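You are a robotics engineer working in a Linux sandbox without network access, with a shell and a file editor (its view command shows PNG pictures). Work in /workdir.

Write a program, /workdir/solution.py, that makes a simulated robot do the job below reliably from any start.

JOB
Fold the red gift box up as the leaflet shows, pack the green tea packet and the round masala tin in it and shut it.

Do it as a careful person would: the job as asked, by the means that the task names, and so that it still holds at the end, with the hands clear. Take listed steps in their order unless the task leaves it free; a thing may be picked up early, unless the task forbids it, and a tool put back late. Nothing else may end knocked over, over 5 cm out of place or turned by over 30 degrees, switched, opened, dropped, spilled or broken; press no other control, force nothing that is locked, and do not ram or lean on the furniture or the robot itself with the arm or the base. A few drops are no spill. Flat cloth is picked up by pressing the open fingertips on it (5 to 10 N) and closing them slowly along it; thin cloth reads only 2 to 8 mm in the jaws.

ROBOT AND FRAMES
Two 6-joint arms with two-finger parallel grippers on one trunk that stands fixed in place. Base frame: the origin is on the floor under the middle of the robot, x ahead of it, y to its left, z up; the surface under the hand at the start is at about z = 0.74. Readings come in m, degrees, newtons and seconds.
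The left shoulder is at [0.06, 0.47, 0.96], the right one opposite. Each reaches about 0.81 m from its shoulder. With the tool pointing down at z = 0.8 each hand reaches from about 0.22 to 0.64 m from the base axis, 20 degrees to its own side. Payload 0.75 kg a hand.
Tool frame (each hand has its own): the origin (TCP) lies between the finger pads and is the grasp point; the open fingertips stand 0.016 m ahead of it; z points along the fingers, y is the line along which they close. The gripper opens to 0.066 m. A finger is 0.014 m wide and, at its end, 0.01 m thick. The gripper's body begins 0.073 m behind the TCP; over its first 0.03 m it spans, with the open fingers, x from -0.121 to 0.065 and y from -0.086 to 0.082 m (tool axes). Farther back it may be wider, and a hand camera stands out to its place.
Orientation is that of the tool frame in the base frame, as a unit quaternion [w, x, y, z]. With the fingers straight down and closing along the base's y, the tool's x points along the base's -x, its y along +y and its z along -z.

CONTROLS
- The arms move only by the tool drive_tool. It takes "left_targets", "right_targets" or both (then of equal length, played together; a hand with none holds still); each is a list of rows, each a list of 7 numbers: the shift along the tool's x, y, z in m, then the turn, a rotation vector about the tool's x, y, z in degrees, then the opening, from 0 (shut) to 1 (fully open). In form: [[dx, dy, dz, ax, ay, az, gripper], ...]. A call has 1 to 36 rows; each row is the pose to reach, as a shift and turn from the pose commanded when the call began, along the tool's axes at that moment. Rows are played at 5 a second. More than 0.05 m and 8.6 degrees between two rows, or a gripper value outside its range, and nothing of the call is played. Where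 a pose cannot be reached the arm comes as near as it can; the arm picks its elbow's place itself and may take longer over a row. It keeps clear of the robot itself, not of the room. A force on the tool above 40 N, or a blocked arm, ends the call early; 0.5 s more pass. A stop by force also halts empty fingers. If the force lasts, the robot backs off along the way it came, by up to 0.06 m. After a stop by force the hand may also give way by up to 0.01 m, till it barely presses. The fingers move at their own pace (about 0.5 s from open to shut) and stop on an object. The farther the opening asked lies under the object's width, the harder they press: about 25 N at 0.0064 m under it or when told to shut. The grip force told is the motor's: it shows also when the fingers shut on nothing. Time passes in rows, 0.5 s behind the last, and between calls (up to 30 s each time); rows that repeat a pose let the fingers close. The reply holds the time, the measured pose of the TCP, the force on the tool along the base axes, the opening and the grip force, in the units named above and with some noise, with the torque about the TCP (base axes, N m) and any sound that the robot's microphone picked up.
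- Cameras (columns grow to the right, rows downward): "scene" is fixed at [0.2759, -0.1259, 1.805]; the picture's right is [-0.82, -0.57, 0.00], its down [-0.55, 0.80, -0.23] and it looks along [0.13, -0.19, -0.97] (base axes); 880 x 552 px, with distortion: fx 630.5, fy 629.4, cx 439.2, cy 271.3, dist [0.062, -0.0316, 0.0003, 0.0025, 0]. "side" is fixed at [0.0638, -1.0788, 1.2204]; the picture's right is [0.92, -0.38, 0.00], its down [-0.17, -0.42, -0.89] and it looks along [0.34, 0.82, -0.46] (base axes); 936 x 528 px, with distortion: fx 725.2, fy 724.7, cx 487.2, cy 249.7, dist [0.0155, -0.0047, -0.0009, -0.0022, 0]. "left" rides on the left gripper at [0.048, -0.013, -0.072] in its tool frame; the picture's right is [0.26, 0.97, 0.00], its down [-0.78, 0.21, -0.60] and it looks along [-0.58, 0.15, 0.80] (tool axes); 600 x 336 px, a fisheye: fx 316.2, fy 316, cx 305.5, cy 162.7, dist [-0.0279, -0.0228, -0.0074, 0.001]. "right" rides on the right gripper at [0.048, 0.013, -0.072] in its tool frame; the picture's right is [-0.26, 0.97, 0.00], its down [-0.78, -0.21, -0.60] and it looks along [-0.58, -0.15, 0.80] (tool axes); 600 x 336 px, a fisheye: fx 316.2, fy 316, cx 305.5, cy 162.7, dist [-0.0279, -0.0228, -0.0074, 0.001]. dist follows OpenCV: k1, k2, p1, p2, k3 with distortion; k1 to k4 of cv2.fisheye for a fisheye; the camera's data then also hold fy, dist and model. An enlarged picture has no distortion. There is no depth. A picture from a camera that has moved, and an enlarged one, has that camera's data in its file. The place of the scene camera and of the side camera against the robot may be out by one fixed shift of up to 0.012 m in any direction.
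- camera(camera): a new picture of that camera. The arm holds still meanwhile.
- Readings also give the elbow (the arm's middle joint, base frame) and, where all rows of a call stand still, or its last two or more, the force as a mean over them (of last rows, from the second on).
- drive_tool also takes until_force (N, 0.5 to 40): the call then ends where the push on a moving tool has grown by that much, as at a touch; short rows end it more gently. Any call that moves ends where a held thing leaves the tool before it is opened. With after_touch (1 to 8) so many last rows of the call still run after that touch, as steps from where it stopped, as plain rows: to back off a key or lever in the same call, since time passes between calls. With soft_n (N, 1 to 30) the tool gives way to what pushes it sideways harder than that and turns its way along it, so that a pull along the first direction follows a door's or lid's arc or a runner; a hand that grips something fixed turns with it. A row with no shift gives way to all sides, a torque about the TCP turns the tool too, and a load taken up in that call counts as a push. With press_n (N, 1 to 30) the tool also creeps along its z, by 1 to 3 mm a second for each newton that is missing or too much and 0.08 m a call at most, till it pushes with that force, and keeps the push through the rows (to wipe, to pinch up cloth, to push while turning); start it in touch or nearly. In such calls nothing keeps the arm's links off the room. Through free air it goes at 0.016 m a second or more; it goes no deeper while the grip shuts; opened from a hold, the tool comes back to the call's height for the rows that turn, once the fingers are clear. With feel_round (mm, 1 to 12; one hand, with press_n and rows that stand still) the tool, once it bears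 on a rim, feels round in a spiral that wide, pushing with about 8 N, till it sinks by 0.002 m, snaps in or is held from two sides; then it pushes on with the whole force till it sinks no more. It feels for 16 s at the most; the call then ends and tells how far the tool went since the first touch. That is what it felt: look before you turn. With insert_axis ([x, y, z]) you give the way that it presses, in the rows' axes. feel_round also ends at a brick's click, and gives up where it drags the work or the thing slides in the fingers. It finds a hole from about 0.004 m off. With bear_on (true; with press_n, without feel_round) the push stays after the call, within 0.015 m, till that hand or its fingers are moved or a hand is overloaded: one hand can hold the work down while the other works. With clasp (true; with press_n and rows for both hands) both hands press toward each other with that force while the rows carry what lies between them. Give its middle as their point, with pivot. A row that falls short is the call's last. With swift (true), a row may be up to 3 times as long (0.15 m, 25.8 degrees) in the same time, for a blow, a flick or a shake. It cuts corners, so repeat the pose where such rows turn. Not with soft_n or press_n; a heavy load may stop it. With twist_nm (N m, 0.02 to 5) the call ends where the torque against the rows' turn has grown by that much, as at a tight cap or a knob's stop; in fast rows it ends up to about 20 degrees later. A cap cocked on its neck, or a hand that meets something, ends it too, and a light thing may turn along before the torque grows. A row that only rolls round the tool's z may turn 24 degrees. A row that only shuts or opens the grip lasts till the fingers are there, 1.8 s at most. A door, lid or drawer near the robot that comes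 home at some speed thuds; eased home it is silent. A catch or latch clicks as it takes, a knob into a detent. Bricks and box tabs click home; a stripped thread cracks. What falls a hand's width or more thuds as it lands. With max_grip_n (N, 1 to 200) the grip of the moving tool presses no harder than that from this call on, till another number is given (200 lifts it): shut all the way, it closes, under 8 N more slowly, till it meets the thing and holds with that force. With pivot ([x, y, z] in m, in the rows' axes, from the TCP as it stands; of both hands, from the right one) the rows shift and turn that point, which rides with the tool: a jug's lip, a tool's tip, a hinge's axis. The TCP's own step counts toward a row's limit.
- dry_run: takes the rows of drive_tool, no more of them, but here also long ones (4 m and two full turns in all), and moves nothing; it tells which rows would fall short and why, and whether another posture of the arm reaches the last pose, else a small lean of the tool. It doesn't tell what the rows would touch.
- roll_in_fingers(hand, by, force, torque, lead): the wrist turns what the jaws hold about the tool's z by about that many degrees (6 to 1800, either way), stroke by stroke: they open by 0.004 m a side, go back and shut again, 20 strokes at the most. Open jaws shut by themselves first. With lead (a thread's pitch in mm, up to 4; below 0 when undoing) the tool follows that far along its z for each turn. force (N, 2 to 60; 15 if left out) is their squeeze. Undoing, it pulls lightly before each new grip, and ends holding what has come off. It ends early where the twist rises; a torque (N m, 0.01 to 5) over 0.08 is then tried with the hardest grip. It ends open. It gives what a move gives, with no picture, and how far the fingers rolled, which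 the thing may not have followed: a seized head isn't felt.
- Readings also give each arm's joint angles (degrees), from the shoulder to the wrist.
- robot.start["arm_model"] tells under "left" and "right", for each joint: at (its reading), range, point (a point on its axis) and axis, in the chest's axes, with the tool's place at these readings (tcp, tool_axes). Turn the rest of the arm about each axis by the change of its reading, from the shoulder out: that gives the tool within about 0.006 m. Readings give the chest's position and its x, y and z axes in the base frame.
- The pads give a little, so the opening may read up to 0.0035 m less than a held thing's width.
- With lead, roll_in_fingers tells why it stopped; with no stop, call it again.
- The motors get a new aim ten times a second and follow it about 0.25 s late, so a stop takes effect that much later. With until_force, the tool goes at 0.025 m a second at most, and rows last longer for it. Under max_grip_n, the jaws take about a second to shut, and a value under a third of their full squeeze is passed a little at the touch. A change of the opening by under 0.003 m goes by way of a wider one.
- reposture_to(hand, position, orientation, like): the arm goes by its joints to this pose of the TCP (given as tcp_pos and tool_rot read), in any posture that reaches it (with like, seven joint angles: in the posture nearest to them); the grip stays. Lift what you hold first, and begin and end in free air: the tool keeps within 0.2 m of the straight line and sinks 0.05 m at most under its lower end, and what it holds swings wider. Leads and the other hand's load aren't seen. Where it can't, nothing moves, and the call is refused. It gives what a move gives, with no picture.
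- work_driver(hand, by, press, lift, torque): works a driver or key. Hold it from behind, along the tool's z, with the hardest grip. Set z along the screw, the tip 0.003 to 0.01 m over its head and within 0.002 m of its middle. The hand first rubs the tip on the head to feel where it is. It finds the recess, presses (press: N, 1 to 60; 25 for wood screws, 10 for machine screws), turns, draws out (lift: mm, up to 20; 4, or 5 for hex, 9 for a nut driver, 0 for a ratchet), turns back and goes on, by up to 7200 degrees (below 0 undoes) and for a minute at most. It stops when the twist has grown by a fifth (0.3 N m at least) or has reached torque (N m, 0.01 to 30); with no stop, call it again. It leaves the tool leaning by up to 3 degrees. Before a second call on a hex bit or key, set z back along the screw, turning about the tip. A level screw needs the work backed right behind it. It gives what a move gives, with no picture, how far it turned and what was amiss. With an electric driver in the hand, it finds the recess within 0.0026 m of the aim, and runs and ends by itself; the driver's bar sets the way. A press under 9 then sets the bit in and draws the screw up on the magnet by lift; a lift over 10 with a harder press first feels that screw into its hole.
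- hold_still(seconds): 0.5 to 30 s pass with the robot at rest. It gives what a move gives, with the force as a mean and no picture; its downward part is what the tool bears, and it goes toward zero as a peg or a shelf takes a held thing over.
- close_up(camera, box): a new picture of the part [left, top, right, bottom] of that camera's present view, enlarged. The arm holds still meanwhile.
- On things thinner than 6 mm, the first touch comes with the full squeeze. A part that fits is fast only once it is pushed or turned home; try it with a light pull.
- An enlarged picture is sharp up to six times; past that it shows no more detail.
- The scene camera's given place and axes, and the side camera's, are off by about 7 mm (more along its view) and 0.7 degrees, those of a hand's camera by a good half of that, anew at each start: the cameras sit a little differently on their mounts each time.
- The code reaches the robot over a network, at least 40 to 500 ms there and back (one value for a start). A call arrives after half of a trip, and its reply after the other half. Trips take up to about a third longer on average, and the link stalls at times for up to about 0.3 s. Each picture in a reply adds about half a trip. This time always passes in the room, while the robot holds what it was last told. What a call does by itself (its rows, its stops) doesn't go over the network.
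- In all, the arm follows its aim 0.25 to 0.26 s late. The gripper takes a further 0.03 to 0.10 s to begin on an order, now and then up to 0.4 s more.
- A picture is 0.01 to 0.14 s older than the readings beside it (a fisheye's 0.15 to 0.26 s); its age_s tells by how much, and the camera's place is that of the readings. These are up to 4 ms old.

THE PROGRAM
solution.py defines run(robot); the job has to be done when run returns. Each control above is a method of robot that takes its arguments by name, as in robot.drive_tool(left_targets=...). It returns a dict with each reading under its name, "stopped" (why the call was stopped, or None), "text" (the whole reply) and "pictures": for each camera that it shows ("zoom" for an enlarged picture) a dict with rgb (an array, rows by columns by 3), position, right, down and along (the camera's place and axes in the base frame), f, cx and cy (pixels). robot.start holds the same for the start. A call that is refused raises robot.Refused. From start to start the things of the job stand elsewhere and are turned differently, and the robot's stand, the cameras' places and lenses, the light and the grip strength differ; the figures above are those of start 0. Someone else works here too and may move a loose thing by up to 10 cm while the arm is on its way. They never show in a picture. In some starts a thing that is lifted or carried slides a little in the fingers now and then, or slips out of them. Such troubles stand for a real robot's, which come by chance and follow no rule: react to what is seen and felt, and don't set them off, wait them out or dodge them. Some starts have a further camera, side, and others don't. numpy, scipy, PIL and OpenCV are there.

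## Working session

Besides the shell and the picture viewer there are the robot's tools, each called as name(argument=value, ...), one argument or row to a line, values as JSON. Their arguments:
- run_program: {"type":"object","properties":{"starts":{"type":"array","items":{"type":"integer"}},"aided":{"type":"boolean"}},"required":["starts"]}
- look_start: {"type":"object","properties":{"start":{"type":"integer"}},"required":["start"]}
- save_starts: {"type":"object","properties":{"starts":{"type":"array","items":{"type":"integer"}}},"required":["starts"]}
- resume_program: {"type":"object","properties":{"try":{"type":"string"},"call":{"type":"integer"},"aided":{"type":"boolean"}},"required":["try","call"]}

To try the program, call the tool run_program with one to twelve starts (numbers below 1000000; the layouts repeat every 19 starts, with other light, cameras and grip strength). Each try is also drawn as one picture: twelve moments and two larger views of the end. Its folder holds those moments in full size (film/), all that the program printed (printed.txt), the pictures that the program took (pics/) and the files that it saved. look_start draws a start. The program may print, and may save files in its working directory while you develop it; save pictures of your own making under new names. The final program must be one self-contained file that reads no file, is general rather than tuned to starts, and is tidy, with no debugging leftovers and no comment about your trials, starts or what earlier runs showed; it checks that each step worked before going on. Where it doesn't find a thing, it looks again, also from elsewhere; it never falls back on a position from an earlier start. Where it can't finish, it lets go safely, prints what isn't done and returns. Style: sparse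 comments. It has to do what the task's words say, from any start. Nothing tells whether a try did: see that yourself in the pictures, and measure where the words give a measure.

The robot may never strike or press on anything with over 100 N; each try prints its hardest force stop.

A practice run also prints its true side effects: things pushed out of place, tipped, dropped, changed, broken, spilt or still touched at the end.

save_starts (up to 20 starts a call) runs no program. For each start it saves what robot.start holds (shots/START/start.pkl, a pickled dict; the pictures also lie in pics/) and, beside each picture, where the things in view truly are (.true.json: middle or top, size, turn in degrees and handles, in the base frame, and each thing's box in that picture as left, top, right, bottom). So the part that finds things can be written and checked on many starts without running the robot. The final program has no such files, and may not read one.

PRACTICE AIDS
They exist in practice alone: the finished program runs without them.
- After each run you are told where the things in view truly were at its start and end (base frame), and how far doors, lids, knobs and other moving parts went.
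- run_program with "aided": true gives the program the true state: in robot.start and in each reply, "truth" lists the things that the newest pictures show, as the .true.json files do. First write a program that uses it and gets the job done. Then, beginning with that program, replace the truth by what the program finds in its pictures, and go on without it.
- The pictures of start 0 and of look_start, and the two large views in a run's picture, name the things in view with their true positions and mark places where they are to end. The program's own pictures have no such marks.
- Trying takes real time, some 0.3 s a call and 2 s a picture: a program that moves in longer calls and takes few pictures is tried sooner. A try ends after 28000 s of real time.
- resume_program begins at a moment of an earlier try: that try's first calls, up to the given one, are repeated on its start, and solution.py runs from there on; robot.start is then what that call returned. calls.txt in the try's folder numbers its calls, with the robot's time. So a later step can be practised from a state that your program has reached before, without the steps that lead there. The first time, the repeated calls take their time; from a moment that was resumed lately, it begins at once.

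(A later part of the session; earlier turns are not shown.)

```bash
cd /workdir; head -42 src/g_worker.py; cat src/h_job.py
```

```text
def partner(hand):
    return HANDS[hand == "left"]


def between(name, low, high, step=3):
    return [{name: angle} for angle in np.arange(low, high + 0.1, step)]


def thing_corners(name, at, height=0):
    outline = np.array(THINGS[name]) * 1.1
    return to_world(at, np.vstack([np.insert(outline, 2, height + z, 1) for z in (0, 17)]))


class Worker:
    """Moves the hands about the box and keeps track of it."""

    def __init__(self, robot):
        self.robot, self.body = robot, Body(robot)
        self.arm, self.eyes = self.body.arm, Eyes(robot, self.body)
        self.room = Room(self.arm)
        self.at, self.angles, self.unsure = None, {}, []
        self.holding, self.carrying, self.packed, self.calibrated = {}, {}, {}, set()

    def angle(self, name):
        return self.angles.get(name, 0)

    def expect(self, angles, *unsure):
        """The angles that the next move should leave, and the options among which the next look is to choose."""
        self.angles.update(angles)
        self.unsure += unsure

    def wait(self, seconds=0.5):
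        self.body.take(self.robot.hold_still(seconds=seconds))

    def world(self, points, at=None):
        origin, B = place(self.at if at is None else at)
        return [(origin + B @ p / 1000, B @ R, None if g is None else g / 1000, -n * Z if np.isscalar(n) else B @ n) for p, R, g, n in points]

    def go(self, hand, points, step=0.035, limit=None, at=None):
        self.body.move(step=step, limit=limit, **{hand: self.world(points, at)})


WORK = V(0.39, -0.14)


def side_options(s, outers, bends, share):
    return [{("outer", s): outer, ("rim", s): share * bend, ("inner", s): (1 - share) * bend} for outer in outers for bend in bends]


def side_team(s, ears, roll, holder):
    paths = [inner_flap(s).path(), back_ear_path(s), front_ear_path(s)] * ears + [raise_side_path(s, 0, 17), roll_side_path(s)] * roll
    return [("right", [path]) for path in paths] + [("left", [holder(-s)])]


class Job(Worker):
    """Each step tells True if its work is done; else it makes one move toward that and looks at the outcome."""

    def get_ready(self, hand):
        if hand in self.calibrated:
            return True
        if self.room.board is None:
            view = self.eyes.view("scene", self.eyes.scene)
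            self.room.board = find_board(view, red_middle(view))
            for name, arm in self.arm.items():
                self.body.repose(name, arm.aim)
        if hand == "left":
            self.bring([[("right", [flap.path() for flap in front_flaps()])]], (0.38, -0.135, -95))
        self.calibrate(hand)

    def clear_place(self):
        for name in THINGS:
            if name not in self.room.things and not self.carrying:
                self.find_thing(name)
        near = [name for name, at in self.room.things.items() if np.linalg.norm(at[:2] - WORK) < 0.225]
        if not near and not self.carrying:
            return True
        self.set_aside(near[0] if near else None)

    def lift_flap(self, flaps, angle, top, hold=0):
        flap, = self.reach("right", Flap.path, [(flap,) for flap in flaps])
        arm, length, flat = self.arm["right"], flap.length, angle < 4
        inset, lean, push = min(9, (66 - length * cosd(angle)) / 2 + 1), -2.3 if flat else 2, 24 if flat else 14
        self.go("right", [flap.pose(inset, lean, 66, up=8)], 0.02)
        self.body.settle("right")
        self.go("right", [flap.pose(inset, lean, 66, n, up) for n, up in ((0, 2), (push / 3, 1), (push, 1), (push, 1))], 0.004)
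        while flat and lean < 1 and arm.torque @ place(self.at)[1] @ flap.axis > 0.55:
            lean += 0.25
            self.go("right", [flap.pose(inset, lean, 66, push, 1)])
        if flat:
            gap = 66 - length - inset
            inset, width = inset - gap + 1, 67 - gap
        else:
            width = length * cosd(angle) + inset
        self.go("right", [flap.pose(inset, lean, width, push, 1, width - 9)] * 5, limit=8)
        if not flat:
            inset = 1000 * arm.width + 0.5 - length * cosd(angle)

        def edge(a):
            return V(inset + 10 + length * cosd(a), length * sind(a) - 1)

        up, rows = edge(angle) @ (-sind(lean), cosd(lean)), []
        for e in map(edge, np.linspace(angle, top, int((top - angle) / 5) + 2)[1:]):
            lean, width = np.degrees(np.arctan2(e[1], e[0]) - np.arcsin(up / np.linalg.norm(e))), np.sqrt(e @ e - up * up) - 10
            rows.append(flap.pose(inset, lean, width, 0.7 * push, 0, max(width - 10, 0)))
            if lean > flap.lean:
                break
        self.go("right", rows)
        if hold:
            self.wait(hold)
        free = [flap.pose(inset, lean, *w) for w in ((width, 5), (width / 2 + 33, 5), (66, 5), (66, 0, 5), (66, 0, 10))]
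        self.go("right", free + [backed(free[-1], 20), backed(free[-1], 40)], limit=200)

    def raise_front(self):
        angle = self.angle("front")
        if angle > 81:
            return True
        if angle < 26:
            self.bring([[("right", [flap.path() for flap in front_flaps()])]], (0.38, -0.135, -95))
            self.lift_flap(front_flaps(), angle, 48 if angle < 8 else 78)
            self.expect({"front": angle + 18}, between("front", 0, 60))
        else:
            variants = [(x, sign, angle) for x in (40, -40) for sign in (1, -1)]
            self.bring([[("right", [front_wall_path(*variant) for variant in variants])]], (0.35, -0.15, -104))
            path = self.enter("right", front_wall_path, *variants)
            self.expect({"front": 86}, between("front", 0, 100))
            self.go("right", path["shut"] + path["bend"], 0.008)
            self.wait(5)
            self.go("right", path["ease"] + path["leave"], 0.02)
        self.look(focus=(0, -40, 20))

    def raise_back(self):
        """The back wall has no free edge, so one of its ears is lifted and used as a handle."""
        wall = self.angle("back")
        if wall > 80:
            return True
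        ears = {s: self.angle(("back ear", s)) for s in (1, -1)}
        sides = [s for s in ears if ears[s] > 10 and wall < 20] or list(ears)
        teams = [[("right", [back_wall_path(s, wall, max(ears[s], 32 * (wall < 20)))])]
                 + [("right", [flap.path() for flap in ear_flaps(s)])] * bool(wall < 20 and ears[s] < 26) for s in sides]
        s = sides[self.bring(teams, (0.35, -0.15, -104))]
        ear = "back ear", s
        if wall < 20 and ears[s] < 26:
            self.lift_flap(ear_flaps(s), ears[s], 30 if ears[s] < 5 else 70)
            self.expect({ear: ears[s] + 15}, between(ear, 0, 60))
        else:
            path = self.enter("right", back_wall_path, (s, wall, ears[s]))
            self.expect({"back": 85, ear: 0}, between("back", 0, 100, 2), between(ear, -24, 60, 4))
            self.go("right", path["shut"], 0.004)
            self.body.move(turn=5, right=self.world(path["bend"]))
            self.wait(6)
            self.go("right", path["ease"] + path["leave"])
        self.look(focus=(60 * s, 50, 30))

    def bend(self, s):
        return self.angle(("rim", s)) + self.angle(("inner", s))

    def to_side(self, s, ears=True):
        """Side 1 gets its ears first and is rolled last; the left hand holds the box from the other side."""
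        holder = pin_path if self.angle(("outer", -s)) < 10 else clamp_path
        self.bring([side_team(s, ears, s < 0 or not ears, holder)], (0.37, -0.14, -98) if s > 0 else (0.39, -0.14, 85))
        return holder

    def crease_side(self, s):
        bend = self.bend(s)
        if bend > 13:
            return True
        self.let_go()
        self.to_side(s)
        self.lift_flap([inner_flap(s)], bend, 44 if bend < 4 else 70, hold=2)
        self.expect({("rim", s): 4, ("inner", s): 12}, side_options(s, [0], range(0, 49, 3), 0.28))
        self.look(focus=(150 * s, 0, 10))

    def fold_ear(self, wall, s):
        ear = wall + " ear", s
        if self.angle(ear) > 79:
            return True
        self.hold("left", self.to_side(s), (-s,))
        path = self.enter("right", *((back_ear_path, (s,)) if wall == "back" else (front_ear_path, (s, self.angle(ear) - 4))), step=0.015)
        self.expect({ear: 87}, between(wall, 68, 100, 2), between(ear, -9, 111))
        self.go("right", path.get("shut", []) + path["bend"], 0.008)
        self.wait(5)
        self.go("right", path["ease"] + path["leave"], 0.015)
        self.look(focus=(70 * s, 0, 30))

    def roll_side(self, s):
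        outer, bend = self.angle(("outer", s)), self.bend(s)
        if outer > 85 and bend > 165:
            return True
        self.hold("left", self.to_side(s, ears=False), (-s,))
        options = side_options(s, range(0, 101, 8), range(15, 160, 12), 0.5) + side_options(s, (87, 90, 93), [180], 0.5)
        if bend < 55:
            path = self.enter("right", raise_side_path, (s, outer, bend))
            self.body.settle("right")
            self.expect({("outer", s): 51, ("rim", s): 42, ("inner", s): 32}, options)
            self.go("right", path["raise"], 0.006)
            self.wait(2)
            self.go("right", path["ease"], 0.015)
            self.go("right", path["crease"], 0.006)
            self.go("right", path["leave"], 0.012)
        else:
            path, top = self.enter("right", roll_side_path, (s,)), press_side_path(s)
            self.expect({(name, s): 90 for name in ("outer", "rim", "inner", "front ear", "back ear")}, options)
            self.go("right", path["roll"], 0.006)
            self.go("right", path["squeeze"], limit=22)
            self.go("right", path["leave"] + top["enter"][:1] * 3 + top["enter"][1:], 0.02, 200)
            self.body.settle("right", tol=0.001)
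            self.go("right", top["press"], 0.003)
            self.go("right", top["leave"], 0.012)
        self.look(focus=(85 * s, 0, 40))

    def grasps(self, name, leans):
        """Per hand that reaches the thing, its best way to pick it up: (hand, turn, lean, flip), the best first."""
        found, points = [], np.vstack([self.box_points()[::2], self.room.thing_points(name)])
        for hand in HANDS:
            ways = [(min(margin, 14) - 0.2 * abs(lean - leans[0]) - 4 * flip + 9 * (hand in self.calibrated), hand, turn, lean, flip)
                    for lean in leans for turn in range(0, 360, 30 if name == TIN else 180)
                    for flip, margin in enumerate(self.room.margin(hand, pick_path(name, turn, lean), self.room.things[name][None], points=points)[0]) if margin > 1]
            found += [max(ways)] if ways else []
        return [way[1:] for way in sorted(found, reverse=True)]

    def has(self, hand, name):
        return abs(1000 * self.arm[hand].width - (54.5 if name == TIN else 50.5)) < 5

    def pick(self, name, hand, turn, lean, flip):
        path, near = pick_path(name, turn, lean), self.room.things[name]
        self.travel_to(hand, path["enter"][0], flip, near)
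        self.wait()
        at, score = find_thing(self.eyes.view(hand), name, near, 42)
        at[2] = near[2] + (at[2] - near[2] + 90) % 180 - 90 if name == TEA else near[2]
        if score < 0.4:
            return self.find_thing(name)
        self.room.things[name] = at
        if distance(at, near) > 20:
            return
        self.go(hand, path["enter"][:2], 0.02, at=at)
        self.body.settle(hand, tol=0.001)
        self.go(hand, path["enter"][2:] * 2, 0.008, at=at)
        self.go(hand, opened(path["enter"][-1], 30, *[0] * 6), limit=16, at=at)
        del self.room.things[name]
        self.carrying[hand] = name, turn, lean
        self.go(hand, [opened(point, 0)[0] for point in path["leave"]], 0.015, at=at)
        self.check_load()

    def check_load(self):
        for hand, (name, _, _) in list(self.carrying.items()):
            if not self.has(hand, name):
                del self.carrying[hand]
                raise Trouble("the %s is not in the hand" % name)

    def set_down(self, hand, path, at=None):
        above, near, end = path["enter"]
        self.go(hand, opened(above, 0) + opened(near, 0), 0.012, at=at)
        self.body.settle(hand, tol=0.001)
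        self.go(hand, opened(end, 0, 0), 0.005, at=at)
        del self.carrying[hand]
        self.go(hand, [end] * 4 + path["leave"], 0.012, 200, at)

    def get_at(self, name):
        """Rakes a thing in that lies too far out, or else slides the box away from it."""
        at, points = self.room.things[name], np.vstack([self.box_points()[::2], self.room.thing_points(name)])
        hand = min(HANDS, key=lambda hand: np.linalg.norm((at - self.arm[hand].shoulder)[:2]))
        out = (at - self.arm[hand].shoulder)[:2]
        for aside in (0, 20, -20, 40, -40) if np.linalg.norm(out) > 0.57 else ():
            ground = V(*at[:2], np.degrees(np.arctan2(out[1], out[0])) + aside)
            length = np.clip(1000 * (np.linalg.norm(out) - 0.55) / cosd(aside), 35, 110)
            extent, end = to_local(ground, thing_corners(name, at))[:, 0].max(), to_world(ground, -length * X)
            for path in (rake_path(extent, length, lean) for lean in (30, 40, 50)):
                if self.room.off_board(end) < -28 and self.room.margin(hand, path, ground[None], points=points)[0, 0] > 1:
                    self.travel_to(hand, path["enter"][0], False, ground)
                    self.body.settle(hand, tol=0.0015)
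                    self.go(hand, path["enter"] + path["pull"] + path["leave"], 0.008, at=ground)
                    return self.find_thing(name)
        slide = self.plan([[]], self.at + 0.15 * unit((self.at - at) * (1, 1, 0)))[1]
        if slide is None:
            raise Trouble("no hand reaches the %s" % name)
        self.slide(*slide)

    def set_aside(self, name):
        """Lays the thing, or the one in a hand, on a free part of the board from where it can be packed."""
        if not self.carrying:
            grasps = self.grasps(name, (15, 0, 30, 40))
            if not grasps:
                return self.get_at(name)
            self.pick(name, *grasps[0])
        for hand, (name, turn, lean) in list(self.carrying.items()):
            grid = np.stack(np.meshgrid(np.arange(-375, 376, 30), np.arange(-165, 166, 33), 0), -1).reshape(-1, 3)
            spots, points = to_world(self.room.board, grid)[:, :2], np.vstack([self.box_points()[::3], self.room.thing_points()])
            free = cKDTree(points[:, :2]).query(spots)[0]
            sight = np.linspace(np.insert(spots, 2, BOARD_Z, 1), self.eyes.pose("scene")[0], 40, axis=1)[:, 1:]
            spots = np.array([(*spot, yaw) for spot in spots[(free > 0.072) & (self.room.open_air(sight) > 20)] for yaw in range(0, 360, 30)])
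            path, flip = pick_path(name, turn, lean), int(self.arm[hand].aim[4] < 0)
            margin = self.room.margin(hand, path, spots, points=points)[:, flip]
            box_at_work = [(*(WORK + 0.13 * V(cosd(a), sind(a))), z) for a in range(0, 360, 30) for z in (0.8, 0.89, 0.97)]
            points = np.vstack([box_at_work, self.room.thing_points()])
            later = np.max([self.room.margin(hand, pick_path(name, t, LEAN[name]), spots, points=points).max(-1) for t in (0, 180)], 0)
            margin = np.minimum(margin, later)
            if margin.max() < 2:
                raise Trouble("there is no free place for the %s" % name)
            spot = spots[(np.minimum(margin, 10) + 120 * np.minimum(np.linalg.norm(spots[:, :2] - WORK, axis=1), 0.42) - 99 * (margin < 2)).argmax()]
            self.travel_to(hand, path["enter"][0], flip, spot)
            self.check_load()
            self.set_down(hand, path, spot)
            self.room.things[name] = spot
            self.park(hand)
            self.check_things()

    def find_packed(self, name, views, near):
        at, score = max((find_thing(view, name, self.in_world(near), 54, 2) for view in views), key=lambda found: found[1])
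        if score > 0.35 and (np.abs(self.in_box(at)[:2]) < (62, 36)).all():
            self.packed[name] = self.in_box(at)
        else:
            self.packed.pop(name, None)

    def pack(self, name):
        if name in self.packed:
            return True
        self.let_go()
        s = -1 if TIN in self.packed and self.packed[TIN][0] < 0 else 1
        middle = berth(name, s)

        def team(hand):
            return [(hand, [path]) for path in [pack_path(name, middle)] + [nudge_path(s, *middle[:2])] * (name == TIN)]

        if self.carrying and team_margin(self.room, team(*self.carrying), self.at[None], self.angles)[0] < 0:
            return self.set_aside(name)
        if not self.carrying:
            if name not in self.room.things:
                self.find_thing(name)
                if (np.abs(self.in_box(self.room.things[name])[:2]) < (62, 36)).all():
                    self.packed[name] = self.in_box(self.room.things.pop(name))
                    return None
            hands = [grasp[0] for grasp in self.grasps(name, [LEAN[name]])]
            if not hands:
                return self.set_aside(name)
            hand = hands[self.bring([team(hand) for hand in hands])]
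            self.park(partner(hand))
            for grasp in self.grasps(name, [LEAN[name]]):
                if grasp[0] == hand:
                    self.pick(name, *grasp)
        for hand in list(self.carrying):
            self.reach(hand, pack_path, [(name, middle)])
            self.check_load()
            at, score = find_thing(self.eyes.view(hand), name, self.in_world(middle), 18, 88)
            slip = (self.in_box(at) - middle)[:2] * (score > 0.4)
            self.set_down(hand, pack_path(name, middle[:2] - slip * (0, 1)))
            self.find_packed(name, self.look(hand, (0, 0, 0)), middle)

    def make_room(self):
        """Pushes the tin to one side of the box, so that the packet can lie beside it."""
        if TEA in self.packed or TIN not in self.packed or abs(self.packed[TIN][0]) > 35:
            return True
        x, y, _ = self.packed[TIN]
        variant = -1 if x < 0 else 1, x, np.clip(y, -10, 18)
        hand = HANDS[self.bring([[(hand, [nudge_path(*variant)])] for hand in HANDS])]
        self.park(partner(hand))
        path = self.enter(hand, nudge_path, variant)
        self.go(hand, path["push"], 0.004)
        self.go(hand, path["leave"], 0.012)
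        self.find_packed(TIN, self.look(hand, (0, 0, 0)), V(40 * variant[0], y, 0))

    def fold_wing(self, s):
        wing = "wing", s
        if self.angle(wing) > 85:
            return True

        def sweep():
            return wing_path(s, lid_offset(self.angles, 112))

        hand = HANDS[self.bring([[(hand, [sweep()]), (partner(hand), [clamp_path(-s)])] for hand in HANDS])]
        self.park(hand)
        self.hold(partner(hand), clamp_path, (-s,))
        path = self.enter(hand, sweep, step=0.015)
        self.expect({wing: 91}, between(wing, -9, 120))
        self.go(hand, path["bend"], 0.008)
        self.wait(5)
        self.go(hand, path["ease"] + path["leave"], 0.012)
        self.let_go()
        self.look(hand, (40 * s, 40, 100))

    def lid_paths(self, *makes):
        return [[("right", [make(sign, self.angle("back"), self.angle("lid")) for sign in (1, -1)]) for make in makes]]

    def on_lid(self, make):
        return self.enter("right", lambda sign: make(sign, self.angle("back"), self.angle("lid"), self.angle("tuck")), (1,), (-1,))

    def fold_tuck(self):
        if self.angle("tuck") > 38:
            return True
        self.park("left")
        self.bring(self.lid_paths(tuck_path, shut_path), (0.41, -0.14, -88))
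        path = self.on_lid(tuck_path)
        self.expect({"tuck": 47}, between("tuck", -6, 90))
        self.go("right", path["shut"] + path["bend"])
        self.wait(4)
        self.go("right", path["ease"] + path["leave"])
        self.look(focus=(0, 30, 110))

    def shut_lid(self):
        if self.angle("back") + self.angle("lid") > 176:
            return True
        self.bring(self.lid_paths(shut_path), (0.41, -0.14, -88))
        path = self.on_lid(shut_path)
        self.expect({"lid": 90, "tuck": 90, "back": 90}, between("lid", -9, 96), between("tuck", 30, 130, 5))
        self.go("right", path["fold"], 0.005)
        self.body.settle("right", tol=0.0015)
        self.go("right", path["carry"], 0.012)
        self.go("right", path["press"], 0.012)
        self.wait(4)
        self.go("right", path["leave"], 0.01)
        self.look(focus=(0, 0, 50))

    def hands_off(self):
        for hand in sorted(set(HANDS) - set(self.carrying), key=lambda hand: hand in self.holding):
            try:
                self.let_go() if hand in self.holding else self.withdraw(hand)
            except (Trouble, self.robot.Refused):
                self.holding.pop(hand, None)

    def achieve(self, step, *args, moves=7):
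        """Repeats a step till its work is done. After trouble the hands let go and the box is looked at anew."""
        lost, reason = False, "it didn't come out right"
        for _ in range(moves):
            try:
                if lost and self.calibrated:
                    self.look("left" if "right" in self.carrying else "right")
                    self.check_load()
                lost = False
                if step(*args):
                    return
            except (Trouble, self.robot.Refused) as trouble:
                lost, reason = True, str(trouble)
                self.hands_off()
        raise Trouble(reason)

    def steps(self):
        return [
            ("finding the box and the things", self.get_ready, "right"),
            ("clearing a place", self.clear_place),
            ("laying the blank in reach", self.get_ready, "left"),
            ("the front wall", self.raise_front),
            ("the back wall", self.raise_back),
            *[step for s in (1, -1) for step in (("creasing a side", self.crease_side, s), ("a back ear", self.fold_ear, "back", s), ("a front ear", self.fold_ear, "front", s))],
            ("the left side wall", self.roll_side, -1),
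            ("the right side wall", self.roll_side, 1),
            ("packing the tin", self.pack, TIN),
            ("making room for the tea", self.make_room),
            ("packing the tea", self.pack, TEA),
            ("the left wing", self.fold_wing, -1),
            ("the right wing", self.fold_wing, 1),
            ("the tuck flap", self.fold_tuck),
            ("shutting the lid", self.shut_lid),
        ]

    def finish(self):
        self.hands_off()
        for move in [lambda: self.set_aside(None)] * bool(self.carrying) + [lambda: self.park("left"), lambda: self.park("right")]:
            try:
                move()
            except (Trouble, self.robot.Refused) as trouble:
                print("While clearing away:", trouble)

    def work(self, first=0):
        steps = self.steps()
        for k, (_, step, *args) in list(enumerate(steps))[first:]:
            try:
                self.achieve(step, *args)
            except Trouble as trouble:
                print("Stopped: %s. Not done: %s." % (trouble, ", ".join(dict.fromkeys(step[0] for step in steps[k:]))))
                break
        self.finish()
```

```bash
cd /workdir; cat src/z_dev.py; cat runs/066_start0/trace.txt | sed -n '150,195p' | cut -c1-200
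```

```text
import time, pickle, traceback, os
np.set_printoptions(precision=3,suppress=True,linewidth=200)
LOG=open('log.txt','a')
def note(*a): print(*a,file=LOG,flush=True)
TN={'front':'front wall','back':'back wall','lid':'lid','tuck':'tuck flap'}
for _s,_w in ((1,'right'),(-1,'left')):
    for _k,_v in (('front ear','front ear'),('back ear','back ear'),('wing','lid wing'),('outer','outer wall'),('rim','wall top'),('inner','inner wall')): TN[_k,_s]=_w+' '+_v
def short(n): return n[0] if isinstance(n,str) else ''.join(w[0] for w in n[0].split())+'+-'[n[1]<0]
class Spy:
    def __init__(s,robot):
        s._r=robot; s.start=robot.start; s.Refused=robot.Refused; s.n=0; s.T={}; s.clock=0; s.upd(robot.start); s.trace=open('trace.txt','a')
    def upd(s,r):
        s.clock=r.get('clock',s.clock)
        for t in r.get('truth') or []: s.T[t['name'].replace('red gift box','').strip()]=dict(t,n=s.n)
    def angles(s,since=-1): return {k:s.T[v]['now'] for k,v in TN.items() if v in s.T and s.T[v]['n']>=since}
    def told(s,since=-1): return ' '.join('%s%.0f'%(short(k),a) for k,a in s.angles(since).items() if abs(a)>1.5)
    def __getattr__(s,k):
        f=getattr(s._r,k)
        def g(**a):
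            try: r=f(**a)
            except s.Refused as e: note('  REFUSED',s.n,k,str(e)[:150]); raise
            s.n+=1; s.upd(r)
            if r.get('stopped'): note('  STOP',s.n,r['stopped'][:110])
            for m in re.findall(r'heard:.*|.*out of reach.*',r['text']): note('  TEXT',s.n,m[:170])
            if k in('drive_tool','hold_still'):
                h='left' if 'left_targets' in a else 'right'; b=s.T.get('',{})
                print(s.n,'%.0f'%s.clock,h[0] if k=='drive_tool' else '.',len(a.get(h+'_targets',[])),'F',*np.round(r[h+'_ft_force']).astype(int),'w%.1f/%.0f'%(r[h+'_grip_width']*1000,r[h+'_grip_force']),s.told(s.n),*([b['centre'][:2],b['yaw'],'tilt%d'%b['tilt'] if b['tilt'] else ''] if b.get('n')==s.n else []),file=s.trace,flush=True)
            return r
        return g
    def at(s,n=''): t=s.T[n]; return V(*t['centre'][:2],t['yaw'])
def dump(name,obj): pickle.dump(obj,open(name+'.pkl','wb'))
def pack_view(v): return dict(pic={**v.picture,'rgb':cv2.imencode('.png',v.picture['rgb'])[1]},eye=v.eye,R=v.R,slack=v.slack,free=cv2.imencode('.png',v.free.astype(np.uint8))[1],grey=v.grey)
AID=True; STOP_AFTER=99; MAXFAIL=3
class Halt(BaseException): pass
_holds=Fit.holds; _find=find_thing; DEV=None
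def holds(fit,least=60):
    ok=_holds(fit,least); d=DEV
    if d.mode:
        f,n=(c.sum() for c in fit.score()); d.count='%d/%d%s'%(f,n,'' if ok else ' NOHOLD')
        if not ok and not AID: note('  ',d.mode,d.robot.n,d.count)
        return ok or AID
    return ok
Fit.holds=holds
def find_thing(view,name,near,span,height=0):
    at,score=_find(view,name,near,span,height); d=DEV; e=''
    if name in d.robot.T and d.frame:
        t=d.true(name); e=np.round((at-t)*(1000,1000,1),1); e[2]=(e[2]+90)%180-90 if name==TEA else 0
    note('   thing',d.robot.n,name[6:9],span,height,'score %.2f'%score,'err',e)
    if span<100: dump('thing%04d'%d.robot.n+('z' if view.slack[0]>1 else ''),dict(view=pack_view(view),name=name,near=near,span=span,height=height,true=d.true(name) if len(e) else None))
    return at,score
class Dev(Job):
    mode=None; frame=None; index=0; fails=0
    def true(s,n=''):
        a,b=s.frame; t=s.robot.at(n); return V(*(b[:2]+(rot(Z,b[2]-a[2])@V(*(t-a)[:2],0))[:2]),t[2]+b[2]-a[2])
    def calibrate(s,hand):
        super().calibrate(hand)
        if '' in s.robot.T: s.frame=(s.robot.at(),s.eyes.places[-1].copy())
        note(' calib',hand,len(s.eyes.sightings),s.calibrated,np.degrees(s.arm[hand].offset).round(1),(s.eyes.fix[hand][:3]*1000).round(1))
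    def views(s,*a,**k):
        s.since=s.robot.n+2; v=super().views(*a,**k); R=s.robot
        dump('look%04d'%R.n,dict(mode=s.mode,views=[pack_view(x) for x in v],at=s.at,angles=dict(s.angles),unsure=s.unsure,true=s.true() if s.frame else None,tangles=R.angles(),fresh=list(R.angles(s.since)),step=s.index)); return v
    def look(s,*a,**k):
        s.mode='look'
        try: return super().look(*a,**k)
        finally: s.mode=None
    def glance(s,*a):
        s.mode='glance'
        try: return super().glance(*a)
        finally: s.mode=None
    def believe(s,fit):
        R=s.robot
        if s.mode and s.frame:
            t=s.true(); e=np.r_[to_local(t,place(fit.at)[0])[0,:2],turn_between(t[2],fit.at[2])]; fresh=R.angles(s.since)
            bad={k:fit.angles.get(k,0)-a for k,a in fresh.items() if abs(fit.angles.get(k,0)-a)>3}
            fix=AID and (np.hypot(*e[:2])>3.5 or abs(e[2])>1.5 or any(abs(x)>7 for k,x in bad.items() if k[0] not in('rim','inner')) or any(abs(bad.get(('rim',u),0)+bad.get(('inner',u),0))>9 for u in(1,-1)))
            note('  ',s.mode,R.n,'t%.0f'%R.clock,s.count,'e',*e.round(1),*['%s%+.0f'%(short(k),x) for k,x in bad.items()],'FIXED' if fix else '',('| '+R.told()) if s.mode=='look' else '')
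            if fix:
                if np.hypot(*e[:2])>3.5 or abs(e[2])>1.5: fit.at=V(*t[:2],fit.at[2]-e[2])
                fit.angles.update({k:a for k,a in fresh.items() if k in fit.angles or abs(a)>3})
        elif s.mode: note('  ',s.mode,R.n,'t%.0f'%R.clock,s.count,fit.at,*['%s%.0f'%(short(k),a) for k,a in fit.angles.items() if abs(a)>1.5 and s.mode=='look'])
        super().believe(fit)
    def slide(s,hand,handle,flip,way):
        note('  slide',s.robot.n,hand,handle[0].round(),flip,way[0],way[-1]); super().slide(hand,handle,flip,way)
        note('  slid off by',np.round((s.at-way[-1])*(1000,1000,1),1))
    def parts(s): return dict(job=s,body=s.body,eyes=s.eyes,room=s.room,**s.arm)
    def save(s):
        skip=('robot','body','eyes','room','arm','arms','reply','scene')
        dump('state%04d'%s.robot.n,dict({k:{a:b for a,b in o.__dict__.items() if a not in skip} for k,o in s.parts().items()},n=s.robot.n,T=s.robot.T))
    def achieve(s,step,*args,**k):
        s.index=[i for i,x in enumerate(s.steps()) if x[1]==step and tuple(x[2:])==args][0]
        if s.index>STOP_AFTER: raise Halt
        def logged(*a):
            s.save(); note('STEP',s.index,step.__name__,*a,'call',s.robot.n,'t%.0f'%s.robot.clock)
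            try: return step(*a)
            except (Trouble,s.robot.Refused) as e:
                note('  TROUBLE',s.robot.n,e,[f.name for f in traceback.extract_tb(e.__traceback__)][1:6]); s.fails+=1
                if s.fails>MAXFAIL: raise Halt
                raise
        return super().achieve(logged,*args,**k)
def dev_run(robot,states=None):
    global DEV
    robot=Spy(robot)
    if 'pictures' in robot.start and len(robot.start['pictures'])>2: dump('start',robot.start); DEV=d=Dev(robot)
    else:
        f=states if isinstance(states,str) else min(states,key=lambda f:np.abs(pickle.load(open('/workdir/runs/'+f+'.pkl','rb'))['right']['told'][0]-Arm(robot.start,'right').told[0]).sum())
        S=pickle.load(open('/workdir/runs/'+f+'.pkl','rb')); now=robot.start; robot.start=pickle.load(open('/workdir/runs/'+f.split('/')[0]+'/start.pkl','rb')); dump('start',robot.start)
        DEV=d=Dev(robot)
        for k,o in d.parts().items(): o.__dict__.update(S[k])
        d.fails=0; robot.n=S['n']; robot.T=S['T']; robot.upd(now); d.body.take(now); note('RESUMED',f)
    try: d.work(d.index)
    except Halt: note('HALT')
    except Exception: note(traceback.format_exc())
    note('END',robot.n,'t%.0f'%robot.clock,robot.told())
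204 391 r 1 F 5 4 12 w65.5/0  [0.356, -0.368] 132.0 
205 393 r 5 F -1 -1 24 w59.7/7  [0.358, -0.367] 132.0 
206 396 r 10 F 4 4 3 w52.2/0  [0.354, -0.369] 133.0 
207 398 r 2 F 2 2 0 w46.5/0  [0.354, -0.369] 133.0 
208 400 r 3 F 3 2 -3 w59.6/0  [0.351, -0.372] 133.0 
209 401 r 5 F 5 3 -4 w59.7/0  [0.351, -0.372] 133.0 
210 406 r 16 F -9 2 -1 w59.7/0  [0.351, -0.372] 133.0 
211 407 . 0 F -8 2 -1 w59.7/0  [0.351, -0.372] 133.0 
214 413 r 16 F 5 2 -3 w65.8/0  [0.351, -0.372] 133.0 
215 414 . 0 F 5 2 -2 w65.8/0  [0.351, -0.372] 133.0 
218 417 r 1 F 2 2 -2 w65.8/0  [0.351, -0.372] 133.0 
219 418 r 1 F -3 -2 1 w65.8/0  [0.351, -0.372] 133.0 
220 419 r 1 F -6 -2 2 w65.8/0  [0.351, -0.372] 133.0 
221 420 r 1 F 0 1 -4 w65.8/0  [0.351, -0.372] 133.0 
222 421 r 2 F -5 -3 2 w65.8/0  [0.351, -0.372] 133.0 
223 422 r 1 F -1 -1 -4 w65.8/0  [0.351, -0.372] 133.0 
224 423 r 1 F 4 2 -3 w65.8/0  [0.351, -0.372] 133.0 
225 424 r 1 F 2 1 3 w65.8/0  [0.351, -0.372] 133.0 
226 426 r 5 F -1 0 28 w64.7/0  [0.351, -0.372] 133.0 
227 426 r 1 F 3 1 12 w65.5/0  [0.351, -0.372] 133.0 
228 429 r 5 F -2 -1 21 w57.3/6  [0.352, -0.371] 133.0 
229 432 r 10 F 2 2 14 w45.6/0  [0.347, -0.374] 134.0 
230 434 r 7 F 3 2 -3 w65.6/0  [0.346, -0.375] 134.0 
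231 439 r 18 F -7 3 -1 w65.6/0  [0.346, -0.375] 134.0 
232 440 . 0 F -7 3 0 w65.6/0  [0.346, -0.375] 134.0 
235 448 r 18 F 5 2 -1 w65.6/0  [0.346, -0.375] 134.0 
236 449 . 0 F 5 2 -1 w65.6/0  [0.346, -0.375] 134.0 
239 451 r 1 F -4 -2 1 w65.6/0  [0.346, -0.375] 134.0 
240 452 r 1 F -5 -3 1 w65.6/0  [0.346, -0.375] 134.0 
241 453 r 1 F -5 -3 1 w65.6/0  [0.346, -0.375] 134.0 
242 454 r 2 F -4 -4 2 w65.6/0  [0.346, -0.375] 134.0 
243 455 r 1 F -4 -3 2 w65.6/0  [0.346, -0.375] 134.0 
244 456 r 1 F 4 2 -5 w65.6/0  [0.346, -0.375] 134.0 
245 457 r 1 F 5 4 -3 w65.6/0  [0.346, -0.375] 134.0 
246 459 r 5 F -2 0 22 w65.1/0  [0.346, -0.375] 134.0 
247 460 r 1 F 3 3 11 w65.8/0  [0.346, -0.375] 134.0 
248 462 r 5 F -1 0 18 w56.8/5  [0.348, -0.373] 134.0 
249 464 r 10 F 4 3 4 w49.7/0  [0.34, -0.378] 135.0 
250 466 r 2 F -1 -1 -1 w46.9/0  [0.341, -0.378] 135.0 
251 467 r 3 F 1 0 -3 w58.1/0  [0.341, -0.379] 135.0 
252 469 r 5 F 4 3 -4 w58.1/0  [0.341, -0.379] 135.0 
253 474 r 16 F -6 3 0 w58.1/0  [0.341, -0.379] 135.0 
254 475 . 0 F -6 3 -2 w58.1/0  [0.341, -0.379] 135.0 
257 481 r 16 F 2 0 2 w65.6/0  [0.341, -0.379] 135.0 
258 482 r 2 F 2 0 3 w65.6/0  [0.341, -0.379] 135.0 
259 484 . 0 F 1 0 3 w65.6/0  [0.341, -0.379] 135.0 
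```

```bash
cd /workdir; for s in 10 11 7 15; do echo "== $s"; cat runs/066_start$s/log.txt | grep -v "glance\|thing" | cut -c1-200 | head -50; done; cat src/e_room.py
```

```text
== 10
STEP 0 get_ready right call 0 t0
 calib right 16 {'right'} [-0.  -0.4  0.5  0.8 -0.9 -3.1] [-4.2  0.9 -2. ]
STEP 0 get_ready right call 62 t94
STEP 1 clear_place call 62 t94
STEP 1 clear_place call 88 t147
STEP 2 get_ready left call 88 t147
 calib left 28 {'right', 'left'} [-0.2  0.3  0.   0.3 -1.7 -0.5] [-1.4  2.9 -1.9]
STEP 2 get_ready left call 135 t225
STEP 3 raise_front call 135 t225
   look 158 t254 425/489 e 0.2 -0.8 -0.0  | 
STEP 3 raise_front call 158 t254
   look 179 t279 436/495 e 0.4 -0.1 0.1  | 
STEP 3 raise_front call 179 t279
   look 197 t300 437/497 e 0.1 -0.1 -0.2  | 
STEP 3 raise_front call 197 t300
   look 219 t325 442/502 e 0.3 -0.7 -0.1  | 
STEP 3 raise_front call 219 t325
   look 241 t351 442/497 e 0.5 -1.1 0.2  | 
STEP 3 raise_front call 241 t351
   look 261 t374 447/502 e 0.3 -0.7 -0.3  | 
STEP 3 raise_front call 261 t374
   look 282 t399 449/502 e -0.0 -1.0 0.2  | 
END 283 t404 
== 11
STEP 0 get_ready right call 0 t0
STEP 0 get_ready right call 59 t103
 calib right 32 {'right'} [-0.1 -0.  -0.1  1.5 -0.5  0.7] [-2.2 -3.9 -0.8]
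STEP 0 get_ready right call 120 t217
STEP 1 clear_place call 120 t217
STEP 2 get_ready left call 126 t224
 calib left 43 {'left', 'right'} [ 1.2  0.1  0.3 -1.1  2.1 -2.5] [-4.9  3.   5.2]
STEP 2 get_ready left call 167 t304
STEP 3 raise_front call 167 t304
   look 190 t337 565/573 e 1.2 0.2 0.1  | f9
STEP 3 raise_front call 190 t337
   look 207 t361 561/570 e 1.2 0.7 0.2  | f19
STEP 3 raise_front call 207 t361
   look 227 t389 530/538 e 0.5 0.3 -0.1  | f36
STEP 3 raise_front call 227 t389
  slide 228 right [ 0. 40.  2.] 0 [  0.358  -0.194 -68.835] [   0.36   -0.16 -127.5 ]
   look 244 t414 32/474 NOHOLD e -11.8 -45.5 -36.9 FIXED | f35
  slid off by [  1.4 -39.7  49.8]
  slide 245 right [ 0. 40.  2.] 0 [  0.361  -0.2   -77.725] [   0.36   -0.16 -127.5 ]
   look 259 t436 41/498 NOHOLD e -18.6 -35.3 -44.0 FIXED | f35
  slid off by [  0.3 -35.7  47.8]
  slide 260 right [ 0. 40.  2.] 0 [  0.36   -0.196 -79.725] [   0.36   -0.16 -127.5 ]
   look 273 t458 81/553 NOHOLD e -49.3 9.7 -28.5 FIXED | f35
  slid off by [ -4.7 -35.7  44.8]
  slide 274 right [ 0. 40.  2.] 0 [  0.355  -0.196 -82.725] [   0.36   -0.16 -127.5 ]
   look 290 t483 71/553 NOHOLD e -19.8 1.4 -19.6 FIXED | f34
  slid off by [ -4.8 -10.7  36.8]
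  slide 291 right [ 0. 40.  2.] 0 [  0.355  -0.171 -90.725] [   0.36   -0.16 -127.5 ]
   look 306 t506 73/534 NOHOLD e -52.7 3.0 -20.9 FIXED | f34
  slid off by [ 0.2 -5.7 32.8]
  TROUBLE 306 the box doesn't stay where it is slid ['raise_front', 'bring']
   look 310 t510 531/537 e 1.4 -0.1 -0.3  | f34
STEP 3 raise_front call 310 t510
  slide 311 right [ 0. 40.  2.] 0 [  0.36   -0.167 -94.989] [   0.36   -0.16 -127.5 ]
   look 325 t532 84/534 NOHOLD e 0.9 -1.2 -11.0 FIXED | f34
  slid off by [-3.8  0.3 27.8]
  slide 326 right [ 0. 40.  2.] 0 [  0.356  -0.16  -99.725] [   0.36   -0.16 -127.5 ]
   look 340 t553 101/532 NOHOLD e 2.5 -1.1 -7.3 FIXED | f34
  slid off by [-5.8 -4.7 25.8]
  slide 341 right [ 0. 40.  2.] 0 [   0.354   -0.165 -101.725] [   0.36   -0.16 -127.5 ]
   look 355 t574 503/524 e 1.3 0.1 0.1  | f34
  slid off by [-13.9 -22.1  24.8]
  slide 356 right [ 0. 40.  2.] 0 [   0.346   -0.182 -102.654] [   0.36   -0.16 -127.5 ]
   look 369 t595 520/528 e 0.9 -0.4 0.6  | f34
  slid off by [  2.6 -10.4  20.3]
  slide 370 right [ 0. 40.  2.] 0 [   0.363   -0.17  -107.164] [   0.36   -0.16 -127.5 ]
   look 383 t616 528/543 e 0.7 -0.1 0.7  | f34
  slid off by [ -5.1 -13.4  18.4]
  TROUBLE 383 the box doesn't stay where it is slid ['raise_front', 'bring']
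   look 387 t620 518/530 e 0.8 0.0 0.7  | f34
== 7
STEP 0 get_ready right call 0 t0
 calib right 16 {'right'} [ 0.6  0.1  0.  -1.9  1.3  0.7] [ 0.4 -2.   1.5]
STEP 0 get_ready right call 62 t106
STEP 1 clear_place call 62 t106
STEP 2 get_ready left call 68 t114
 calib left 28 {'right', 'left'} [-1.4  0.2 -0.4  2.3 -1.2 -2.4] [ 0.3 -1.5 -5.4]
STEP 2 get_ready left call 112 t199
STEP 3 raise_front call 112 t199
   look 131 t227 541/549 e -0.1 0.4 0.6  | 
STEP 3 raise_front call 131 t227
   look 152 t254 544/550 e 0.6 0.4 0.1  | 
STEP 3 raise_front call 152 t254
   look 174 t280 548/572 e 0.8 -0.5 0.4  | 
STEP 3 raise_front call 174 t280
   look 194 t305 548/568 e 0.1 0.3 0.0  | f3
STEP 3 raise_front call 194 t305
   look 213 t329 544/550 e 0.4 -0.5 0.1  | f13
STEP 3 raise_front call 213 t329
   look 231 t353 547/574 e 0.2 -0.0 0.7  | f22
STEP 3 raise_front call 231 t353
   look 249 t378 540/546 e 0.4 -0.1 0.2  | f30
END 250 t383 f30
== 15
STEP 0 get_ready right call 0 t0
 calib right 16 {'right'} [ 0.4  0.2 -0.4 -0.4 -1.6 -0. ] [ 1.4 -1.2 -4.4]
STEP 0 get_ready right call 64 t106
STEP 1 clear_place call 64 t106
STEP 2 get_ready left call 70 t112
 calib left 28 {'right', 'left'} [ 0.   0.1 -0.4  1.   0.5 -1.3] [ 2.7 -0.5  3.3]
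STEP 2 get_ready left call 115 t196
STEP 3 raise_front call 115 t196
   look 140 t227 531/537 e -0.9 -0.4 0.5  | 
STEP 3 raise_front call 140 t227
   look 162 t252 539/542 e -0.7 -0.3 0.6  | 
STEP 3 raise_front call 162 t252
   look 184 t278 542/548 e -0.8 0.2 0.0  | 
STEP 3 raise_front call 184 t278
   look 207 t304 552/557 e -0.4 0.3 0.4  | 
STEP 3 raise_front call 207 t304
   look 228 t329 549/554 e -0.9 -0.3 0.4  | 
STEP 3 raise_front call 228 t329
   look 245 t350 551/554 e -1.6 -0.1 0.0  | 
STEP 3 raise_front call 245 t350
   look 261 t371 550/554 e -0.5 0.4 0.4  | 
END 262 t376 


class NoRoom(Trouble):
    pass


class Room:
    """What stands round the robot: the board, the leaflet behind it, the loose things, and the robot's own trunk."""

    def __init__(self, arms):
        self.arms, self.board, self.things = arms, None, {}

    def thing_points(self, without=None):
        points = [to_world(at, np.insert(np.vstack([rim_points(THINGS[name], 25)[:, :2], THINGS[name][::3]] if name == TEA else THINGS[name][::3]), 2, 17, 1))
                  for name, at in self.things.items() if name != without]
        return np.vstack([V(9, 9, 9), *points])

    def off_board(self, points):
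        """By how many mm the farthest of the points lies beyond the board's edge."""
        return (np.abs(to_local(self.board, points.reshape(-1, 3))[:, :2]) - (420, 210)).max(-1).reshape(points.shape[:-1]).max(-1)

    def open_air(self, points):
        """Distance in mm from the trunk, the shoulders and the leaflet."""
        x, y, z = np.moveaxis(points * 1000, -1, 0)
        gap = np.minimum(np.max([x - 172, np.abs(y) - 655, np.abs(z - 805) - 25], 0), np.maximum(np.hypot(x - 60, np.abs(y) - 470) - 105, np.abs(z - 950) - 130))
        if self.board is not None:
            across = to_local(self.board, points.reshape(-1, 3))[:, 1].reshape(x.shape)
            gap = np.minimum(gap, 222 + 0.5 * (z - 746) - across)
        return np.minimum(gap, 600 - y).min(-1)

    def clearance(self, arm, q, blocks, points):
        """For postures q: the least gap in mm from hand and forearm to the room and to points, and the hand's corners."""
        p, R, joints, _ = arm.links(q)
        hand = p[..., None, :] + corners(blocks) @ np.swapaxes(R, -1, -2) / 1000
        gap = np.minimum(self.open_air(hand), gap_to(blocks, (points - p[..., None, :]) @ R * 1000).min(-1))
        wrist = joints[..., 4, :] - arm.shoulder
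        return np.minimum(np.minimum(gap, forearm_gap(joints, points)), 1000 * np.hypot(wrist[..., 0], wrist[..., 1]) - 175), hand

    def margin(self, hand, path, stations, tall=None, points=None, continuous=False):
        """For each station and each bend of the wrist, how many degrees the path keeps from the arm's limits."""
        arm, keys = self.arms[hand], key_poses(path)
        P, R = to_world(stations, np.array([k[0] for k in keys])), place(stations)[1][..., None, :, :] @ np.array([k[1] for k in keys])
        blocks, low, result = gripper(max(k[2] for k in keys)), [k[0][2] < 7 for k in keys], []
        for flip in (False, True):
            q, room = arm.ik(P, R, flip)
            room = np.degrees(np.minimum(room, np.abs(q[..., 4]) - 0.15).min(-1))
            room[np.ptp(q, axis=-2).max(-1) > 4.4] = -9
            if continuous:
                room[(np.abs(np.diff(q, axis=-3)).max((-1, -2, -3)) > 1)] = -9
            ok = room > 0
            if ok.any():
                gap, outline = self.clearance(arm, q[ok], blocks, self.thing_points() if points is None else points)
                if tall is not None:
                    gap = np.minimum(gap, forearm_gap(arm.links(q[ok])[2], to_world(stations[ok], tall)[:, None]))
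                if any(low) and points is None:
                    gap[:, 0] = np.minimum(gap[:, 0], 4 - self.off_board(outline[:, low, :16].reshape(len(gap), -1, 3)))
                room[ok] = np.minimum(room[ok], (gap.min(-1) - 8) / 1.5)
            result.append(room)
        return np.stack(result, -1)

    def standing(self, stations, angles, overhang):
        """By how many mm the box at these stations keeps clear; its base may jut out over the board's edge by overhang."""
        points = dots(angles)
        outer = points[ConvexHull(points + 0.01 * np.sin(np.arange(points.size)).reshape(-1, 3)).vertices]
        gap = np.minimum(self.open_air(to_world(stations, outer)), overhang - self.off_board(to_world(stations, V((86, 56, 0), (-86, 56, 0), (86, -56, 0), (-86, -56, 0)))))
        ok = gap > 0
        near = cKDTree(points[points[:, 2] < 30, :2]).query(to_local(stations[ok], self.thing_points())[..., :2], distance_upper_bound=60)[0]
        gap[ok] = np.minimum(gap[ok], near.min(-1) - 20)
        return gap

    def route(self, hand, goal, blocks, points):
        """Postures that lead from the arm's aim to goal, clear of points. The wrist flips only between two of them."""
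        arm = self.arms[hand]
        ends = [arm.aim, goal]
        nodes = list(ends)
        for q in ends:
            p, R = arm.fk(q)
            outward = unit((arm.shoulder - p) * (1, 1, 0)) + 0.6 * X
            for shift in (0.05 * Z, 0.12 * Z, 0.22 * Z, -0.1 * R[:, 2], 0.06 * Z + 0.12 * outward, 0.18 * Z + 0.12 * outward):
                nodes += [n for n, room in [arm.ik(p + shift, R, q[4] < 0)] if room > 0.02]
        for x, y, z, tilt in ((0.3, 0.42, 1.0, 0), (0.34, 0.33, 1.1, 40), (0.36, 0.45, 1.05, 40), (0.36, 0.15, 1.12, 45)):
            p = V(x, y * np.sign(arm.shoulder[1]), z)
            R = rot(np.cross(p - arm.shoulder, Z), tilt) @ DOWN
            nodes += [n for n, room in (arm.ik(p, R, flip) for flip in (False, True)) if room > 0.02]

        def gaps(q):
            gap, outline = self.clearance(arm, q, blocks, points)
            return np.minimum(gap, (outline[..., 2].min(-1) - BOARD_Z) * 1000)

        allowed, tips = gaps(np.array(ends)) - 3, arm.fk(np.array(ends))[0]

        def lack(a, b):
            q = np.linspace(a, b, int(length(a, b) / 0.06) + 3)
            if a[4] * b[4] < 0:
                return np.max(45 - gaps(q))
            away = np.linalg.norm(arm.fk(q)[0][:, None] - tips, axis=-1)
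            return np.max(np.minimum((allowed + 250 * away).min(1), 22) - gaps(q))

        def length(a, b):
            return np.abs((a - b) * (2, 2, 2, 1, 1, 1)).max()

        queue, reached = [(0, 0, True, [0])], set()
        while queue:
            cost, worst, checked, trail = heapq.heappop(queue)
            if trail[-1] in reached:
                continue
            if not checked:
                short = max(lack(nodes[trail[-2]], nodes[trail[-1]]), 0)
                heapq.heappush(queue, (cost + 0.7 * short, max(worst, short), True, trail))
            elif trail[-1] == 1:
                if worst > 20:
                    break
                return [nodes[i] for i in trail]
            else:
                reached.add(trail[-1])
                for i in set(range(len(nodes))) - reached:
                    heapq.heappush(queue, (cost + 0.1 + length(nodes[trail[-1]], nodes[i]), worst, False, trail + [i]))
        raise Trouble("the %s hand has no free way" % hand)


def forearm_gap(joints, points):
    a, d = joints[..., 2:3, :], joints[..., 4:5, :] - joints[..., 2:3, :]
    t = np.clip(((points - a) * d).sum(-1) / (d * d).sum(-1), 0, 1)
    return 1000 * np.linalg.norm(points - a - t[..., None] * d, axis=-1).min(-1) - 30


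def turn_between(a, b):
    return (b - a + 180) % 360 - 180


def distance(a, b):
    """Between places of the box, in mm, with a degree counted as 2.5 mm."""
    return np.hypot(1000 * np.linalg.norm((a - b)[..., :2], axis=-1), 2.5 * turn_between(a[..., 2], b[..., 2]))


STATIONS = np.stack(np.meshgrid(np.arange(0.24, 0.6, 0.015), np.arange(-0.5, 0.25, 0.02), np.arange(-180, 180, 7.5)), -1).reshape(-1, 3)


def tall_points(angles):
    points = dots(angles)
    return points[points[:, 2] > 150][::2] if points[:, 2].max() > 160 else None


def team_margin(room, team, stations, angles):
    """A team is a list of (hand, paths); each hand must be able to follow one of its paths."""
    worst, tall = np.full(len(stations), 99.0), tall_points(angles)
    for hand, paths in team:
        ok = worst > 0
        if ok.any():
            worst[ok] = np.minimum(worst[ok], np.max([room.margin(hand, path, stations[ok], tall).max(-1) for path in paths], 0))
    return worst


def find_slide(room, start, goal, angles, handles):
    """A hand, a handle, a bend of the wrist and a row of stations that take the box to goal in one grip, or None."""
    t = np.linspace(0, 1, 17)[:, None]
    turn = turn_between(start[2], goal[2])
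    along, across = place(room.board)[1].T[:2]
    bends = ((0, 0), (0, -0.04), (0, 0.04), (0.07, 0), (-0.07, 0), (0.07, -0.05), (0.07, 0.04), (0, -0.08))
    ways = np.array([start + np.r_[goal[:2] - start[:2], total] * t + np.minimum(2 * np.sin(np.pi * t), 1) * (a * along + b * across)
                     for total in (turn, turn - 360 * np.sign(turn)) if abs(total) < 250 for a, b in bends])
    clear = room.standing(ways.reshape(-1, 3), angles, 25).reshape(ways.shape[:-1])
    ways = ways[(clear > min(clear[0, 0] - 1, 0)).all(-1)]
    length = distance(ways[:, 1:], ways[:, :-1]).sum(1)
    for hand in ("right", "left") if len(ways) else ():
        margins = np.array([room.margin(hand, [handle], ways, tall_points(angles), continuous=True).min(1) for handle in handles])
        score = np.minimum(margins, 12) - 0.03 * length[:, None] - 0.3 * np.arange(len(handles))[:, None, None] - (0, 2) - 999 * (margins < 1.5)
        if score.max() > -500:
            handle, way, flip = np.unravel_index(score.argmax(), score.shape)
            return hand, handles[handle], flip, ways[way]
    return None


def good_stations(room, at, angles, teams, near):
    """Stations that suit one of the teams, the best first, as (cost, station, team). Staying put is cheapest."""
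    stations = np.vstack([at, STATIONS[room.standing(STATIONS, angles, -3) > 0]])
    cost = 70 + 0.15 * distance(stations, at) + (0 if near is None else 0.8 * distance(stations, V(*near)))
    cost[0] -= 70 if room.standing(at[None], angles, 12)[0] > -15 else -200
    found = []
    for chunk in np.array_split(np.argsort(cost), len(cost) // 400 + 1):
        if len(found) > 30 and cost[chunk[0]] > min(f[0] for f in found):
            break
        margins = np.array([team_margin(room, team, stations[chunk], angles) for team in teams])
        found += [(cost[i] + 14 * max(9 - m.max(), 0), stations[i], m.argmax()) for i, m in zip(chunk, margins.T) if m.max() > 1.5]
    spread = []
    for entry in sorted(found, key=lambda f: f[0]):
        if len(spread) < 14 and all(distance(entry[1], other[1]) > 18 + 3 * len(spread) for other in spread):
            spread.append(entry)
    return spread


def plan_station(room, at, angles, teams, handles, near=None):
    """A team's index and the next slide toward a good station for it; no slide if the box may stay."""
    goals = good_stations(room, at, angles, teams, near)
    if not goals:
        raise NoRoom("there is no place on the board where the hands reach the box")

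    def direct(goals):
        for _, station, team in goals:
            slide = None if distance(station, at) < 1 else find_slide(room, at, station, angles, handles)
            if slide or distance(station, at) < 1:
                return team, slide
        return None

    def by_a_stop():
        stops = STATIONS[room.standing(STATIONS, angles, 5) > 0]
        legs = np.c_[distance(stops, at), distance(stops, goals[0][1])]
        for stop in stops[np.argsort(legs.sum(1) + 0.3 * legs.max(1))[:2000:50]]:
            slide = find_slide(room, at, stop, angles, handles)
            if slide and any(find_slide(room, stop, goal[1], angles, handles) for goal in goals[:2]):
                return goals[0][2], slide
        return None

    best = sum(goal[0] < goals[0][0] + 90 for goal in goals)
    plan = direct(goals[:best]) or by_a_stop() or direct(goals[best:])
    if not plan:
        raise NoRoom("the box can't be slid to a place where the hands reach it")
    return plan
```

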